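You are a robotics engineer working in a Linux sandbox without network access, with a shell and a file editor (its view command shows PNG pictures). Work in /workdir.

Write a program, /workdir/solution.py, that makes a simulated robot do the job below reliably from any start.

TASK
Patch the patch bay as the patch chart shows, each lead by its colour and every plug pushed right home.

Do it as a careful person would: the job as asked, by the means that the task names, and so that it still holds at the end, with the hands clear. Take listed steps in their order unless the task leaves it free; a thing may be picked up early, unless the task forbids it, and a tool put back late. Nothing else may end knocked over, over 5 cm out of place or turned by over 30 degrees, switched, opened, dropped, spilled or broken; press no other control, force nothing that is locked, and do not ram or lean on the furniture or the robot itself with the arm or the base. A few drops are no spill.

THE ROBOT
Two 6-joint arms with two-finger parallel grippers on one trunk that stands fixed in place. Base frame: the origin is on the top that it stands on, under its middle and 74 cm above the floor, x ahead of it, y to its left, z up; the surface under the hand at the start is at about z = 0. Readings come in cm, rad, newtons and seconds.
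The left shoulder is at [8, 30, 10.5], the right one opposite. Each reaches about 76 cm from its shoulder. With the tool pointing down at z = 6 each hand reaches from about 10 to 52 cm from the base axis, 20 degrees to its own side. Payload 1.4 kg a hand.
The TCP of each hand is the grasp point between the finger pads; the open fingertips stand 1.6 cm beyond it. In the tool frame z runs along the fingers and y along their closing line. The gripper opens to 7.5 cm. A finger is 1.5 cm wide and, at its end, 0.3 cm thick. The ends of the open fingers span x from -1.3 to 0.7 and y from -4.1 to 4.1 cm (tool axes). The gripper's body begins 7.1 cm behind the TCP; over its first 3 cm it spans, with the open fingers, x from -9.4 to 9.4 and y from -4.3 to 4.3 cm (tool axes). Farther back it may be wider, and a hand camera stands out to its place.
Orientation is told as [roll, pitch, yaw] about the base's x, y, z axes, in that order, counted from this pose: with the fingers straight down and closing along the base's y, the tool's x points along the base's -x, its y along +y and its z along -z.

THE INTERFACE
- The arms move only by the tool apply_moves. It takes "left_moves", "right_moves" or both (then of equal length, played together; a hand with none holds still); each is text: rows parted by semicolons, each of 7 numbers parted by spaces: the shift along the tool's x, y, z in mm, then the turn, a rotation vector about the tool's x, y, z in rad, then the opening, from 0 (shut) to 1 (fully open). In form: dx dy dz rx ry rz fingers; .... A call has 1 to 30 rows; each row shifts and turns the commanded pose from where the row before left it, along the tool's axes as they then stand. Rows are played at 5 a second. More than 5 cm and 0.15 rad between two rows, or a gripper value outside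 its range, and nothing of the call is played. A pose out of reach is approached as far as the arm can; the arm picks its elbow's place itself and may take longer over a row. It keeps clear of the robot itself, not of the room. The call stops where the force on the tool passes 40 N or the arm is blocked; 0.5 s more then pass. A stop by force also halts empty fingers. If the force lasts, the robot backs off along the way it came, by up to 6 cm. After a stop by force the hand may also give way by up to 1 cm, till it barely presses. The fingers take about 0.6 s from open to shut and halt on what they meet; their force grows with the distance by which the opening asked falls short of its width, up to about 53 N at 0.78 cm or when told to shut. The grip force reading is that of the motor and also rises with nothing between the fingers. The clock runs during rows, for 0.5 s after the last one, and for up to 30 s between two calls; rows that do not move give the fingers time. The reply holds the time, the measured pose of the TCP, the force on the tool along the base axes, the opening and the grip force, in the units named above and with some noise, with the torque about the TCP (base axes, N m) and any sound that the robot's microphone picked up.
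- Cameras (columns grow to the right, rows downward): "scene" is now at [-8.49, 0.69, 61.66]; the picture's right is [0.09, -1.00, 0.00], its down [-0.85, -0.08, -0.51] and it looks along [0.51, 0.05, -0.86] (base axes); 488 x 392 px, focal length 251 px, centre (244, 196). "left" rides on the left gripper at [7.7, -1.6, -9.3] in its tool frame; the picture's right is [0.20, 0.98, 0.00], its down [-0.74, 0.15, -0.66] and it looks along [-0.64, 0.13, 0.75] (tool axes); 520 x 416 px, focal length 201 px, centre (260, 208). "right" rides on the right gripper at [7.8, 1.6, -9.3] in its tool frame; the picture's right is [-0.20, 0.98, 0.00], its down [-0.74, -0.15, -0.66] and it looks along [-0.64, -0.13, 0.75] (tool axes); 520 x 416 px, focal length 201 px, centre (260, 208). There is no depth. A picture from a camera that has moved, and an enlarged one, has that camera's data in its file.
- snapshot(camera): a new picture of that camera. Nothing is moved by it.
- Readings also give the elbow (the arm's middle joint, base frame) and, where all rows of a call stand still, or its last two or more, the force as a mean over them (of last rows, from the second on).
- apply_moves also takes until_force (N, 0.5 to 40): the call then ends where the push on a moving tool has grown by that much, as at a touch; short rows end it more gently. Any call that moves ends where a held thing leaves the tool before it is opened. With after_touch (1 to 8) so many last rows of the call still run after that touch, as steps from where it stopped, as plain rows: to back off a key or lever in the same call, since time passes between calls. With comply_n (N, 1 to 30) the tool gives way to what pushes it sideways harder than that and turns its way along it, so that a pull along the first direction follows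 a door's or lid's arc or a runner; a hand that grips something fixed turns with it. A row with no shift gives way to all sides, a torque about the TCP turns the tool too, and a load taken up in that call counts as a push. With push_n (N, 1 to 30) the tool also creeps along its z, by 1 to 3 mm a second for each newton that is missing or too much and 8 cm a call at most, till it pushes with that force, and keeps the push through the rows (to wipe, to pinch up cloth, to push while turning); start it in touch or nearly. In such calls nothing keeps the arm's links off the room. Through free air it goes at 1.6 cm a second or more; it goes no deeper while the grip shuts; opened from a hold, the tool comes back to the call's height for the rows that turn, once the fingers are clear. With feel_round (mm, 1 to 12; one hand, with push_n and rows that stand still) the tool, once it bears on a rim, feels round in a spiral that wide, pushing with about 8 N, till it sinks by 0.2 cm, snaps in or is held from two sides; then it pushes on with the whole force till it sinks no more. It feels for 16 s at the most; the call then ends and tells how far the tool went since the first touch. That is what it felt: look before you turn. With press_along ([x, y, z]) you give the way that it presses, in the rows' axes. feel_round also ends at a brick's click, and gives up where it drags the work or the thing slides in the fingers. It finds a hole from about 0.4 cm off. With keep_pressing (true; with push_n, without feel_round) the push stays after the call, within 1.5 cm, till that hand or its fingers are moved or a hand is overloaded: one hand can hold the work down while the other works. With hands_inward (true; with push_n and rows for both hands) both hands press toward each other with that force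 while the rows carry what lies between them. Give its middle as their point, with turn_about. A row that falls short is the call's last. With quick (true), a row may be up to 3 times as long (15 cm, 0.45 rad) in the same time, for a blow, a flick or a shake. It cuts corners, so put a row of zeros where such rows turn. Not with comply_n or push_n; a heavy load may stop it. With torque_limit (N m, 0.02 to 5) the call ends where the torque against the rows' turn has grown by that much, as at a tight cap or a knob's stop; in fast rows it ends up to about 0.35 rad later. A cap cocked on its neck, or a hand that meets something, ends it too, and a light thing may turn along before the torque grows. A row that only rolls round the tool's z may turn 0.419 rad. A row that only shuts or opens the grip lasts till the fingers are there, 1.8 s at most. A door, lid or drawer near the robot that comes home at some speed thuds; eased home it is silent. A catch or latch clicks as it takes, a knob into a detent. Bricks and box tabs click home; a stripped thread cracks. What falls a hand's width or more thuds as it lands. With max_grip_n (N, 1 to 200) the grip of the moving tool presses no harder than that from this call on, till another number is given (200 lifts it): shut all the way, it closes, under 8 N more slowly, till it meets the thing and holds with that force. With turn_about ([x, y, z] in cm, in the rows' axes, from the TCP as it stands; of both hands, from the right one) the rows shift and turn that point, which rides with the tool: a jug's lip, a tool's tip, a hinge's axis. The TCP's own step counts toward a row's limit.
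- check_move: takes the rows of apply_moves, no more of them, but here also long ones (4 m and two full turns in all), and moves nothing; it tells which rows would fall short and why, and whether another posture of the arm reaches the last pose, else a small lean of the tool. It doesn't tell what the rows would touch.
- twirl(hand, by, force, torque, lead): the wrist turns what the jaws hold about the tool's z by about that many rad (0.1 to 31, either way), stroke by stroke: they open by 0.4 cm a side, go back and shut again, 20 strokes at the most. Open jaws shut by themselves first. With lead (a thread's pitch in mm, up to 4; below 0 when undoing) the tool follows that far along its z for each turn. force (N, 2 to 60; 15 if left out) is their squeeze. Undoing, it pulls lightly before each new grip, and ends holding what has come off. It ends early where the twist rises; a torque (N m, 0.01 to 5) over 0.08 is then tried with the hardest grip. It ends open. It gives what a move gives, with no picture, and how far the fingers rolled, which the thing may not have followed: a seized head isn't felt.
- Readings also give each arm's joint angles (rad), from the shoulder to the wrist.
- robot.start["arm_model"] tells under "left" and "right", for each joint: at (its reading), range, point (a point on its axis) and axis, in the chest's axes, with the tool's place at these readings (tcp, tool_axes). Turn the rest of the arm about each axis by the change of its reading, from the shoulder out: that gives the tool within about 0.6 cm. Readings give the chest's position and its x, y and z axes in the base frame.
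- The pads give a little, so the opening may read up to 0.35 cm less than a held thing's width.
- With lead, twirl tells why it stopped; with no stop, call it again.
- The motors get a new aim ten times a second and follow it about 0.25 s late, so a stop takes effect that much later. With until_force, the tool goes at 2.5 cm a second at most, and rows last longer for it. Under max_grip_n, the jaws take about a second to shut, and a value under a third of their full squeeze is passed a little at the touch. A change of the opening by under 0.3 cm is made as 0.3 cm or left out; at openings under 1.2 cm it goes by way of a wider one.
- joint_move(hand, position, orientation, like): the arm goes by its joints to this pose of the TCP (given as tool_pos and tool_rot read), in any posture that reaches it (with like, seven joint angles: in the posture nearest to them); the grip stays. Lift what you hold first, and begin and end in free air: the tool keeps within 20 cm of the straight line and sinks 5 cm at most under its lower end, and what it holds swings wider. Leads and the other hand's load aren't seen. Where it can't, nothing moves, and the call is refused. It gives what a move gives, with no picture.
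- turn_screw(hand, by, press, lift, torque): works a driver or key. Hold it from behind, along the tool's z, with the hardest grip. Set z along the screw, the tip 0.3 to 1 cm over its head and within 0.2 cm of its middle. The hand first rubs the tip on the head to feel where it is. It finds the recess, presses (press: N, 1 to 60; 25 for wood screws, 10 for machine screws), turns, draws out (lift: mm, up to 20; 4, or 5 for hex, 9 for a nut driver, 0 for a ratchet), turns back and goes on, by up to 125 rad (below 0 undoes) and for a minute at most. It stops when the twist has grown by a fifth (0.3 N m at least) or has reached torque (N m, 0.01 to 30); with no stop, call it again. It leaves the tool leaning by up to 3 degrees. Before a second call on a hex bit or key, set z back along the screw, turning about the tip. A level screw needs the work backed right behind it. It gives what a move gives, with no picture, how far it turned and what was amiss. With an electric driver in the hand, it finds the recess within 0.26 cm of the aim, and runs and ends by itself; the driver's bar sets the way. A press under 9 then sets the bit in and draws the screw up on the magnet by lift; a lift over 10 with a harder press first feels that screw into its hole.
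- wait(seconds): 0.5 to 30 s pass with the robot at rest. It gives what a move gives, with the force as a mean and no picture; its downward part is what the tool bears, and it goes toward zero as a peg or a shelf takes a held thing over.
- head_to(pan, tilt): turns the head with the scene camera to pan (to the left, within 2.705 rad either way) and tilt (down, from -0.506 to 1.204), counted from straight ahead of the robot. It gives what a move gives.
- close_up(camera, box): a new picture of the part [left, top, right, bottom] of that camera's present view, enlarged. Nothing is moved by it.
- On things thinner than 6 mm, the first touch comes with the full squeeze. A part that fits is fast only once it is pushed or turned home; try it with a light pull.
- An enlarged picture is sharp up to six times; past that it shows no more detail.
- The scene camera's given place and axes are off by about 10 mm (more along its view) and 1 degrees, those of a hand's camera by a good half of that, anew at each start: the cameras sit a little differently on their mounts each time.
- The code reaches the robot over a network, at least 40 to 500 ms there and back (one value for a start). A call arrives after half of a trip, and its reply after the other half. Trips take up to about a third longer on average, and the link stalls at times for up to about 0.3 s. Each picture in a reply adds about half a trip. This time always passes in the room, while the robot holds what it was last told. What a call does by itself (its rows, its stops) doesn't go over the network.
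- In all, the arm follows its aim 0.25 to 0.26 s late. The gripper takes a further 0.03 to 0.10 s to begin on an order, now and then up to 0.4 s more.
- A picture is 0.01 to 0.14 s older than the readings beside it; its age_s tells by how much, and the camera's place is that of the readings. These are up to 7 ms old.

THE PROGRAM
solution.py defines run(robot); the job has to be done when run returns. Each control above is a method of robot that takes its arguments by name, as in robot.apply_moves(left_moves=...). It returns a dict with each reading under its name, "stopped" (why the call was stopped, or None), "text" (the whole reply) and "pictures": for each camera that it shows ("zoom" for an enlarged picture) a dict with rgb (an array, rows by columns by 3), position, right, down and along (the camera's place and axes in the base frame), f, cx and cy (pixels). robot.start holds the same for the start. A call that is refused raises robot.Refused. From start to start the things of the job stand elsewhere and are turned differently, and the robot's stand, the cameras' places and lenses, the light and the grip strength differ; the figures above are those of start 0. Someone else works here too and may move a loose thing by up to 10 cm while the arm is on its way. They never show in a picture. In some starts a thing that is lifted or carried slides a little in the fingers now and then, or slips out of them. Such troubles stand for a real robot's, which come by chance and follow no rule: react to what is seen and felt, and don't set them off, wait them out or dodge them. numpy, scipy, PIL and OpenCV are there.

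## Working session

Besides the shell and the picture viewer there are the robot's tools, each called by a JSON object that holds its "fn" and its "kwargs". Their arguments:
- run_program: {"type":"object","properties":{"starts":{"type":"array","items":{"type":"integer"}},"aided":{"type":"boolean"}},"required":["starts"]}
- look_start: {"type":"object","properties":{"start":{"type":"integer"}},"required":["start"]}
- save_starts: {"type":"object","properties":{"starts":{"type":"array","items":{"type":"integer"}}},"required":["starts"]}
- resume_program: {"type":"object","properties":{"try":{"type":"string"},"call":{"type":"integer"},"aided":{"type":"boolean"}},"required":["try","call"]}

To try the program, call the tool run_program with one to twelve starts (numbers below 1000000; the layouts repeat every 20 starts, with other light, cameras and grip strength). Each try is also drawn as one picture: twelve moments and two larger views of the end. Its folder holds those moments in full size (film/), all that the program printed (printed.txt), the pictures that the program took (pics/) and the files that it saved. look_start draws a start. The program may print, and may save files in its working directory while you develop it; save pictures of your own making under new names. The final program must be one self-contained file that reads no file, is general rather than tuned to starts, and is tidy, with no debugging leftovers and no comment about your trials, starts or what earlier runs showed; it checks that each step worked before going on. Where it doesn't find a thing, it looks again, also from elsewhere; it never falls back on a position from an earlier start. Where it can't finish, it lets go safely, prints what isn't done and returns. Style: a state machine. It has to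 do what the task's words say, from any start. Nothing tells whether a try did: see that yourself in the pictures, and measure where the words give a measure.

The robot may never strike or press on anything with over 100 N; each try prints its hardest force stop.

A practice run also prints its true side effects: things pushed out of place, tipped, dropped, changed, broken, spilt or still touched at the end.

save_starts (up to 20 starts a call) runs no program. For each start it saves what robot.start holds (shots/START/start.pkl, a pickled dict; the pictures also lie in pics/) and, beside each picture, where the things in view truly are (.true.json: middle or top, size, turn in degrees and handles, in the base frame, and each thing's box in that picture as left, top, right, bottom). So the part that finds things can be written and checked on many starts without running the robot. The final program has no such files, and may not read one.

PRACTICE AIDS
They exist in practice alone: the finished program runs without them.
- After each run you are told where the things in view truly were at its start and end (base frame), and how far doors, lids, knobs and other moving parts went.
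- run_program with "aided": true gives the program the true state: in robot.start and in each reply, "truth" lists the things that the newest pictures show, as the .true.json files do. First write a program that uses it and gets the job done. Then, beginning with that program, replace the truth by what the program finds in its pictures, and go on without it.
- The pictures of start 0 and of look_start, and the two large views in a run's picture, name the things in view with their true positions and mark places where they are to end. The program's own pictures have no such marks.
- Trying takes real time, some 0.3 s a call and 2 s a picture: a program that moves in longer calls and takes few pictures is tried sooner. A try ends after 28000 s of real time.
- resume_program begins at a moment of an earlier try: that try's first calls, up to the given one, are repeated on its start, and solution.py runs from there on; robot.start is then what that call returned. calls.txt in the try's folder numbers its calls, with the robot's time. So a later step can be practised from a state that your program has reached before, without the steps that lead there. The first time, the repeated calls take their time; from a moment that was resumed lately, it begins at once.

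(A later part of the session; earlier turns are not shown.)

View /workdir/v/a.png

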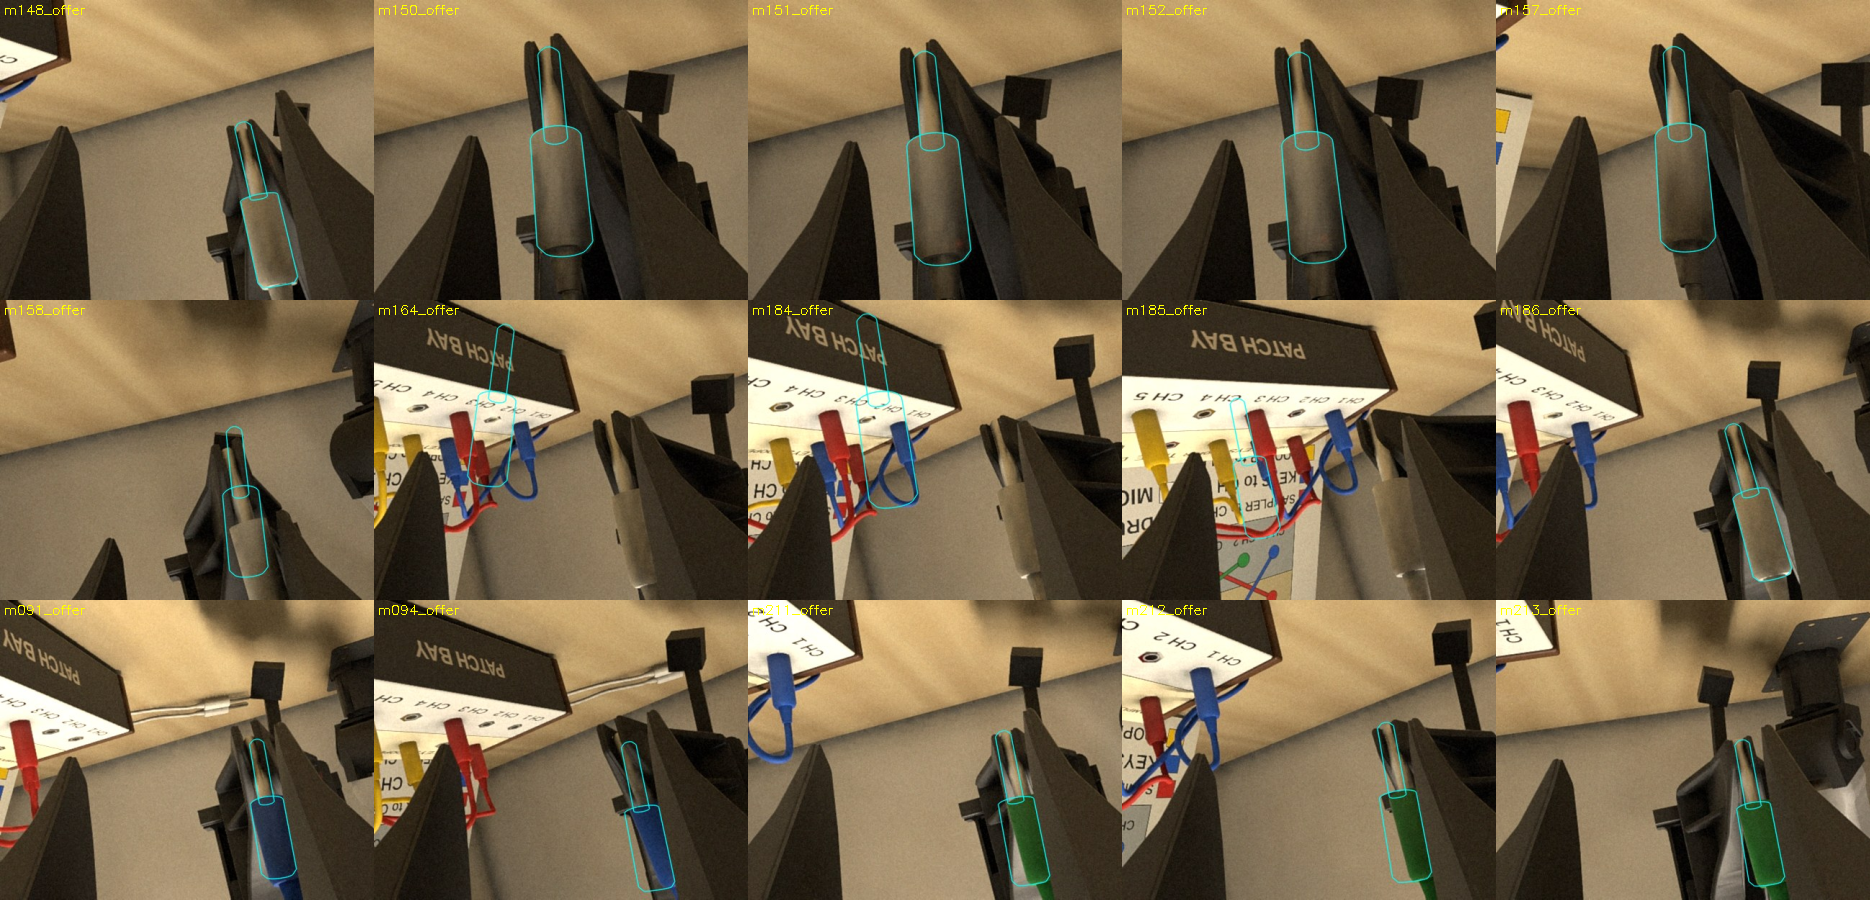

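```bash
cd /workdir && grep -h -A1 "^search" runs/038*/log.txt | grep -v "^--" | paste -sd' ' | sed 's/  pic \([0-9]*\) \([a-z]*\)/ #\1 \2\n/g' | sed 's/ search 13/\n     13/' | cut -c1-120
```

```text
search 3 19.30 12.80 [ 0.59  2.48 -1.13] [4.41 2.3  1.42]  #28 panel
 search 3 18.40 13.70 [-0.05  1.08 -0.47] [4.48 1.37 0.13]  #42 panel
 search 3 13.00 9.40 [-0.81  1.85  0.21] [2.53 0.84 4.44]  #66 panel
 search 3 13.20 11.00 [ 0.35  0.33 -0.08] [2.3  1.31 0.22]  #78 panel
 search 3 13.30 10.30 [-0.59  1.53  0.21] [2.05 1.07 4.49]  #105 panel
 search 3 11.30 8.70 [-0.19  0.93 -0.25] [2.36 1.78 0.06]  #134 panel
 search 3 11.10 9.40 [-0.97  1.2   0.92] [ 1.8  -1.07  4.97]  #176 panel
 search 3 10.10 8.60 [0.01 1.13 0.61] [ 2.55 -0.68 -0.06]  #191 panel
 search 3 8.00 7.10 [-0.77  1.19  0.81] [ 2.04 -1.17  4.81]  #225 panel
 search 3 6.00 5.20 [0.15 0.75 0.69] [ 2.44 -1.42  0.3 ]
     13 6.00 5.20 [0.15 0.75 0.69] [ 2.44 -1.42  0.3 ]  #257 nopanel
 search 3 4.10 3.30 [-0.09  0.96  0.94] [ 2.34 -1.07  0.25]
     13 4.10 3.30 [-0.09  0.96  0.94] [ 2.34 -1.07  0.25]  #259 nopanel
 search 3 5.70 5.50 [0.34 0.39 0.67] [ 2.22 -0.91  0.13]
     13 5.70 5.50 [0.34 0.39 0.67] [ 2.22 -0.91  0.13]  #261 nopanel
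 search 3 3.40 3.40 [-0.11  0.99  0.99] [1.54 0.01 0.56]
     13 3.40 3.40 [-0.11  0.99  0.99] [1.54 0.01 0.56]  #263 nopanel
 search 3 5.10 4.90 [0.11 0.69 0.83] [ 1.78 -1.42  0.45]
     13 5.10 4.90 [0.11 0.69 0.83] [ 1.78 -1.42  0.45]  #265 nopanel
 search 3 5.00 4.30 [-0.07  0.88  1.09] [ 2.09 -1.8   0.3 ]
     13 5.00 4.30 [-0.07  0.88  1.08] [ 2.08 -1.72  0.3 ]  #267 nopanel
 search 3 5.90 5.70 [0.36 0.35 0.73] [ 1.88 -0.95  0.26]
     13 5.90 5.70 [0.36 0.35 0.73] [ 1.87 -0.98  0.25]  #269 nopanel
 search 3 4.10 4.10 [-0.21  1.13  1.01] [ 0.97 -0.28  0.29]
     13 4.50 4.10 [-0.55  5.05  1.09] [ 0.63 -0.11 -0.04]  #271 nopanel
 search 3 6.40 6.20 [0.1  0.64 0.66] [ 1.76 -0.37  0.25]
     13 6.40 6.20 [0.1  0.64 0.66] [ 1.76 -0.37  0.25]  #273 nopanel
 search 3 6.60 5.90 [-0.12  0.91  0.76] [ 1.77 -0.41  0.23]
     13 6.60 5.90 [-0.12  0.91  0.76] [ 1.77 -0.41  0.23]  #275 nopanel
 search 3 7.10 5.80 [0.42 0.37 0.71] [ 2.95 -1.32  0.01]  #277 panel
 search 3 20.90 14.20 [ 0.86  0.36 -0.19] [0.35 0.8  0.74]  #19 panel
 search 3 15.90 11.80 [-0.2   0.24 -0.04] [0.33 0.75 0.16]  #31 panel
 search 3 12.20 8.50 [ 0.34  0.44 -0.09] [0.13 1.76 1.45]  #60 panel
 search 3 8.60 7.50 [0.12 0.12 0.2 ] [0.6  0.57 0.35]  #72 panel
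 search 3 6.10 4.90 [ 0.99  0.53 -0.25] [0.41 0.67 0.97]  #101 panel
 search 3 10.10 8.80 [-0.42 -0.22 -0.05] [ 0.23  0.83 -0.19]  #122 panel
 search 3 7.40 6.70 [0.82 0.27 0.19] [0.03 1.03 1.17]
     13 7.40 6.70 [0.82 0.27 0.19] [0.03 1.03 1.17]  #154 nopanel
 search 3 9.60 8.20 [0.57 0.43 0.17] [0.08 1.18 1.51]  #156 panel
 search 3 8.10 7.00 [ 0.12 -0.1   0.01] [ 0.08 -0.36 -0.06]  #160 panel
 search 3 20.20 13.50 [ 1.31  1.14 -0.24] [0.19 0.61 3.33]  #19 panel
 search 3 17.80 12.80 [-0.35  0.09 -0.04] [ 0.13  0.29 -0.27]  #33 panel
 search 3 13.60 9.90 [ 1.29 -0.74 -0.7 ] [-3.42  1.87  3.  ]  #56 panel
 search 3 13.40 11.20 [-0.1  -0.56 -0.17] [-2.98  1.58  0.07]  #78 panel
 search 3 8.30 8.00 [ 1.58  1.46 -0.18] [0.36 0.24 3.07]
     13 8.30 8.00 [ 1.58  1.46 -0.18] [0.36 0.24 3.07]  #107 nopanel
 search 3 8.50 8.00 [ 1.64  1.63 -0.05] [0.24 0.15 2.9 ]
     13 8.50 8.00 [ 1.64  1.63 -0.05] [0.24 0.15 2.9 ]  #109 nopanel
 search 3 8.50 6.60 [ 1.57  1.49 -0.25] [0.34 0.41 3.48]  #111 panel
 search 3 10.30 8.90 [-0.77 -0.56 -0.23] [ 0.29  0.97 -0.19]  #128 panel
 search 3 5.70 5.60 [ 0.12 -0.7  -1.35] [-2.26  2.54  3.21]
     13 5.70 5.60 [ 0.12 -0.7  -1.35] [-2.26  2.56  3.21]  #169 nopanel
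 search 3 5.90 4.70 [ 0.85 -4.52 -1.27] [-2.37  2.05  3.36]  #171 panel
 search 3 6.80 6.00 [-0.77  3.87  0.09] [ 0.3   0.83 -0.31]  #173 panel
 search 3 6.40 4.70 [ 0.27 -0.41 -1.01] [-2.98  1.83  0.27]  #187 panel
 search 3 5.50 5.20 [ 1.31 -0.79 -0.37] [-3.07  1.89  3.01]
     13 5.50 5.20 [ 1.31 -0.79 -0.37] [-3.07  1.89  3.01]  #212 nopanel
 search 3 5.10 5.00 [ 1.28 -0.7  -0.39] [-3.28  1.03  2.76]
     13 5.10 5.00 [ 1.28 -0.7  -0.39] [-3.25  1.07  2.79]  #214 nopanel
 search 3 6.00 5.80 [ 1.54 -0.94 -0.12] [-3.03  1.96  2.73]
     13 6.00 5.80 [ 1.54 -0.94 -0.12] [-3.03  1.96  2.73]  #216 nopanel
 search 3 4.60 4.30 [ 1.25 -0.59 -0.53] [-3.44  0.61  2.54]
     13 4.60 4.30 [ 1.26 -0.59 -0.54] [-3.39  0.6   2.6 ]  #218 nopanel
 search 3 4.30 3.90 [ 0.95  3.11 -0.57] [-2.75  1.34  3.3 ]
     13 4.30 3.90 [ 0.95  3.11 -0.57] [-2.75  1.34  3.3 ]  #220 nopanel
 search 3 3.70 3.70 [ 1.28 -0.66 -0.45] [-3.12  1.33  2.96]
     13 3.70 3.70 [ 1.28 -0.66 -0.45] [-3.12  1.33  2.96]  #222 nopanel
 search 3 5.20 5.00 [ 1.54 -0.9  -0.16] [-2.83  1.91  2.84]
     13 5.20 5.00 [ 1.54 -0.9  -0.16] [-2.82  1.92  2.85]  #224 nopanel
 search 3 4.50 3.70 [ 1.23 -0.62 -0.52] [-3.4   0.58  2.48]
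     13 4.50 3.70 [ 1.23 -0.62 -0.52] [-3.4   0.58  2.48]  #226 nopanel
 search 3 6.40 5.40 [ 1.45 -0.77 -0.38] [-2.86  1.95  2.84]  #228 panel
 search 3 6.20 5.80 [-0.14 -0.51 -0.08] [-3.78  1.88 -0.11]
     13 6.20 5.80 [-0.14 -0.51 -0.08] [-3.78  1.88 -0.11]  #240 nopanel
 search 3 5.00 4.90 [-0.22 -0.28 -0.28] [-2.23  1.2  -0.07]
     13 5.00 4.90 [-0.22 -0.28 -0.28] [-2.23  1.2  -0.07]  #242 nopanel
 search 3 5.60 5.40 [ 0.01 -0.43 -0.02] [-2.53  0.06  0.41]
     13 5.60 5.40 [ 0.01 -0.43 -0.02] [-2.53  0.06  0.41]  #244 nopanel
 search 3 4.10 3.50 [-0.07 -0.39  0.11] [-2.21 -3.81  0.16]
     13 4.10 3.50 [-0.07 -0.39  0.11] [-2.21 -3.81  0.16]  #246 nopanel
 search 3 5.80 5.70 [-0.17 -0.23 -0.22] [-2.56 -0.06  0.13]
     13 5.80 5.70 [-0.17 -0.23 -0.22] [-2.56 -0.06  0.13]  #248 nopanel
 search 3 4.30 4.10 [-0.48 -0.02 -0.45] [-2.57  1.69  0.53]
     13 4.30 4.10 [-0.48 -0.02 -0.45] [-2.57  1.69  0.53]  #250 nopanel
 search 3 4.60 4.00 [-1.16  7.65 -0.46] [-2.28  1.21  0.32]
     13 4.60 4.00 [-1.16  7.65 -0.46] [-2.28  1.21  0.32]  #252 nopanel
 search 3 5.40 4.50 [-0.56  0.02 -0.63] [-2.59  1.42  0.39]  #254 panel
 search 3 20.40 14.50 [0.19 0.01 0.55] [-0.6  -2.04  0.01]  #62 panel
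 search 3 14.50 10.90 [0.19 0.42 0.86] [ 0.17 -2.23  0.23]  #75 panel
 search 3 12.00 7.80 [0.14 0.32 0.79] [ 0.07 -2.07  0.05]  #96 panel
 search 3 6.60 5.80 [0.09 0.17 0.78] [ 0.09 -2.5  -0.04]
     13 6.60 5.80 [0.09 0.17 0.78] [ 0.09 -2.5  -0.03]  #114 nopanel
 search 3 7.80 6.00 [0.13 0.2  0.9 ] [ 0.19 -2.04 -0.12]  #116 panel
```

```bash
cd /workdir && wc -l src/*.py && cat build.sh && cat t.py && cat src/a_head.py src/b_view.py
```

```text
    80 src/a_head.py
    99 src/b_view.py
   248 src/c_plug.py
    98 src/d_bay.py
    96 src/e_chart.py
   233 src/f_arm.py
   469 src/g_plan.py
   331 src/h_eyes.py
   708 src/k_job.py
    33 src/x_debug.py
  2395 total
#!/bin/bash
cd /workdir
if [ "$1" = final ]; then cat src/[a-k]_*.py | grep -v '#DBG' > solution.py; else cat src/[a-y]_*.py $1 > solution.py; fi
python -m pyflakes solution.py 2>/dev/null; python -c "import solution"
_survey=Patcher.survey
def _s(self):
    if len(self.room.seated)>=10 and not self.proud: return _survey(self)
    if sum(self.setbacks.values())>=LIMIT or self.link.readings['clock']>CLOCK:
        for arm in self.arms.values(): self.park(arm)
        return State.DONE
    return _survey(self)
Patcher.survey=_s
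_recover=Patcher.recover
def _r(self):
    if sum(self.setbacks.values())>=LIMIT or self.link.readings['clock']>CLOCK: return State.DONE
    return _recover(self)
Patcher.recover=_r
LIMIT,CLOCK=8,1500
print=lambda *a:None
"""Patches a patch bay as its chart shows.

One hand, the giver, picks a lying plug by its pin and stands it up. The other, the taker, takes it by
the barrel, finds the jack with its own camera and rocks the plug in under a firm push until it snaps
home. Meanwhile the giver holds the lead's second plug, so that it can't swing out of reach.
Lengths are in cm, in the robot's base frame unless a name says otherwise.
"""
import copy
import enum
import functools
import itertools
from collections import Counter, namedtuple

import cv2
import numpy as np
from scipy.optimize import least_squares
from scipy.spatial.transform import Rotation

UP = np.array([0.0, 0.0, 1.0])

# A plug: a pin, then a barrel. It is told by the barrel's middle and the direction of the pin.
PIN_LENGTH, PIN_RADIUS = 3.0, 0.32
BARREL_HALF, BARREL_RADIUS = 1.6, 0.7
TIP = BARREL_HALF + PIN_LENGTH
# Their profiles, as (place along the axis, radius).
BARREL = [(-BARREL_HALF, 0.54), (0.18 - BARREL_HALF, BARREL_RADIUS), (BARREL_HALF - 0.02, BARREL_RADIUS)]
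PIN = [(BARREL_HALF, PIN_RADIUS), (TIP - 0.14, PIN_RADIUS), (TIP, 0.2)]
Plug = namedtuple('Plug', 'centre axis score')

# The bay, in its own axes: x to the back, y to the left, z up, from the middle of the panel.
PANEL_Z = 5.8
BAY_HALF = np.array([6.7, 13.8])
JACKS = np.array([[[x, 10.0 - 4.0 * column, 0.0] for column in range(6)] for x in (2.5, -2.5)])
Pose = namedtuple('Pose', 'p R')


def unit(v):
    v = np.asarray(v, float)
    return v / np.linalg.norm(v, axis=-1, keepdims=True)


def turn(rotvec):
    return Rotation.from_rotvec(rotvec).as_matrix()


def rotvec(matrix):
    return Rotation.from_matrix(matrix).as_rotvec()


def turn_onto(a, b):
    """The smallest rotation that takes the unit vector a to b."""
    w = np.cross(a, b)
    return turn(w * np.arctan2(np.linalg.norm(w), a @ b) / max(np.linalg.norm(w), 1e-9))


def heading(degrees):
    a = np.radians(degrees)
    return np.stack([np.cos(a), np.sin(a), 0 * a], -1)


def bearing(v):
    return float(np.degrees(np.arctan2(v[1], v[0])))


def about_z(degrees):
    return turn(np.radians(degrees) * UP)


def flat_distance(a, b):
    return float(np.hypot(a[0] - b[0], a[1] - b[1]))


def rear(plug):
    return plug.centre - BARREL_HALF * plug.axis


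def ramp(x, low, high):
    return np.clip((x - low) / (high - low), 0, 1)


# ---------------------------------------------------------------- pictures

# Colours as (log R/G, log B/G), counted from neutral grey.
HUES = {'red': (1.2, -0.19), 'blue': (-0.41, 0.61), 'yellow': (0.19, -1.54), 'green': (-0.76, -0.65)}
WOOD = np.array([0.11, -0.22])
COLOURS = (*HUES, 'white')


def log_colours(rgb, blur=0.8):
    return np.log(cv2.GaussianBlur(np.asarray(rgb, np.float32), (0, 0), blur) + 6)


def chroma(logs):
    return logs[..., [0, 2]] - logs[..., [1]]


def sample(image, uv):
    """Values of an image at pixel positions; those of its border beyond it."""
    points = np.asarray(uv, np.float32).reshape(-1, 2)
    count = len(points)
    points = np.resize(points, (-(-count // 512), 512, 2))
    values = cv2.remap(image, points, None, cv2.INTER_LINEAR, borderMode=cv2.BORDER_REPLICATE)
    return values.reshape(-1, *image.shape[2:])[:count].reshape(*np.shape(uv)[:-1], *image.shape[2:])


class View:
    """A picture and its camera."""

    def __init__(self, picture, tone=0.0):
        self.rgb = np.asarray(picture['rgb'], np.float32)
        self.eye = np.array(picture['position'], float)
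        self.axes = np.array([picture['right'], picture['down'], picture['along']], float)
        self.f = picture['f']
        self.middle = np.array([picture['cx'], picture['cy']]) - 0.5
        self.size = np.array(self.rgb.shape[1::-1])
        self.logs = (log_colours(self.rgb) - tone).astype(np.float32)
        self.grey = self.logs.mean(axis=2)

    def move(self, shift, rotation=np.eye(3), about=None):
        """Corrects the camera's pose."""
        about = self.eye if about is None else about
        self.eye = about + rotation @ (self.eye - about) + shift
        self.axes = self.axes @ rotation.T
        return self

    def within(self, pose):
        """The same view, told in the axes of a pose."""
        return copy.copy(self).move(-pose.p).move(0, pose.R.T, np.zeros(3))

    def placed(self, pose):
        """A view that is told in a pose's axes, in the base frame."""
        return copy.copy(self).move(pose.p, pose.R, np.zeros(3))

    def project(self, points):
        d = (points - self.eye) @ self.axes.T
        return self.middle + self.f * d[..., :2] / np.maximum(d[..., 2:], 0.1)

    def shows(self, points, margin=0):
        uv = self.project(points)
        return np.all((uv >= margin) & (uv <= self.size - 1 - margin), axis=-1)

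    def rays(self, uv):
        xy = (np.asarray(uv, float) - self.middle) / self.f
        return unit(xy @ self.axes[:2] + self.axes[2])

    def on_plane(self, uv, point, normal=UP):
        rays = self.rays(uv)
        return self.eye + rays * ((point - self.eye) @ normal / (rays @ normal))[..., None]

    def likeness(self, colour, upright=False):
        """How much each pixel looks like a lead of that colour, from 0 to 1."""
        c = chroma(self.logs)
        if colour == 'white' and upright:
            # The side of an upright plug is lit from the table and takes on its hue.
            return (ramp(np.linalg.norm(c - 0.7 * WOOD, axis=2), 0.3, 0.2) * ramp(self.grey, -1.25, -0.8)).astype(np.float32)
        if colour == 'white':
            # Shade is lit from the table, and makes both the wood and a white thing warmer.
            towards_grey = 1 - c @ WOOD / (WOOD @ WOOD) + 0.5 * np.clip(-self.grey, 0, 1.2)
            like = ramp(towards_grey, 0.3, 0.65) * ramp(np.linalg.norm(c, axis=2), 0.36, 0.24)
            around = cv2.blur(self.grey, (int(self.f / 5) + 1,) * 2)
            lit = np.maximum(ramp(self.grey, -1.15, -0.8), ramp(self.grey - around, -0.1, 0.15) * ramp(self.grey, -1.5, -1.1))
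            return (like * lit).astype(np.float32)
        hue = np.array(HUES[colour])
        along = c @ hue / (hue @ hue)
        across = np.abs(c @ [-hue[1], hue[0]]) / (hue @ hue)
        low = 0.4 if colour == 'yellow' else 0.3
        return (ramp(along, low, low + 0.22) * ramp(across / np.maximum(along, 0.1), 0.5, 0.3)).astype(np.float32)


def white_balance(picture):
    """The log colour of a grey as bright as the table, from a picture that shows the table."""
    view = View(picture)
    spots = np.mgrid[12:42:0.5, -36:36:0.5, 0:1].reshape(3, -1).T
    logs = sample(view.logs, view.project(spots[view.shows(spots)]))
    logs = logs[(np.linalg.norm(chroma(logs) - [0.2, -0.4], axis=1) < 0.22) & (logs[:, 1] > np.median(logs[:, 1]) - 0.3)]
    red, blue = np.median(chroma(logs), axis=0) - WOOD
    return np.median(logs[:, 1]) + np.array([red, 0, blue])
```

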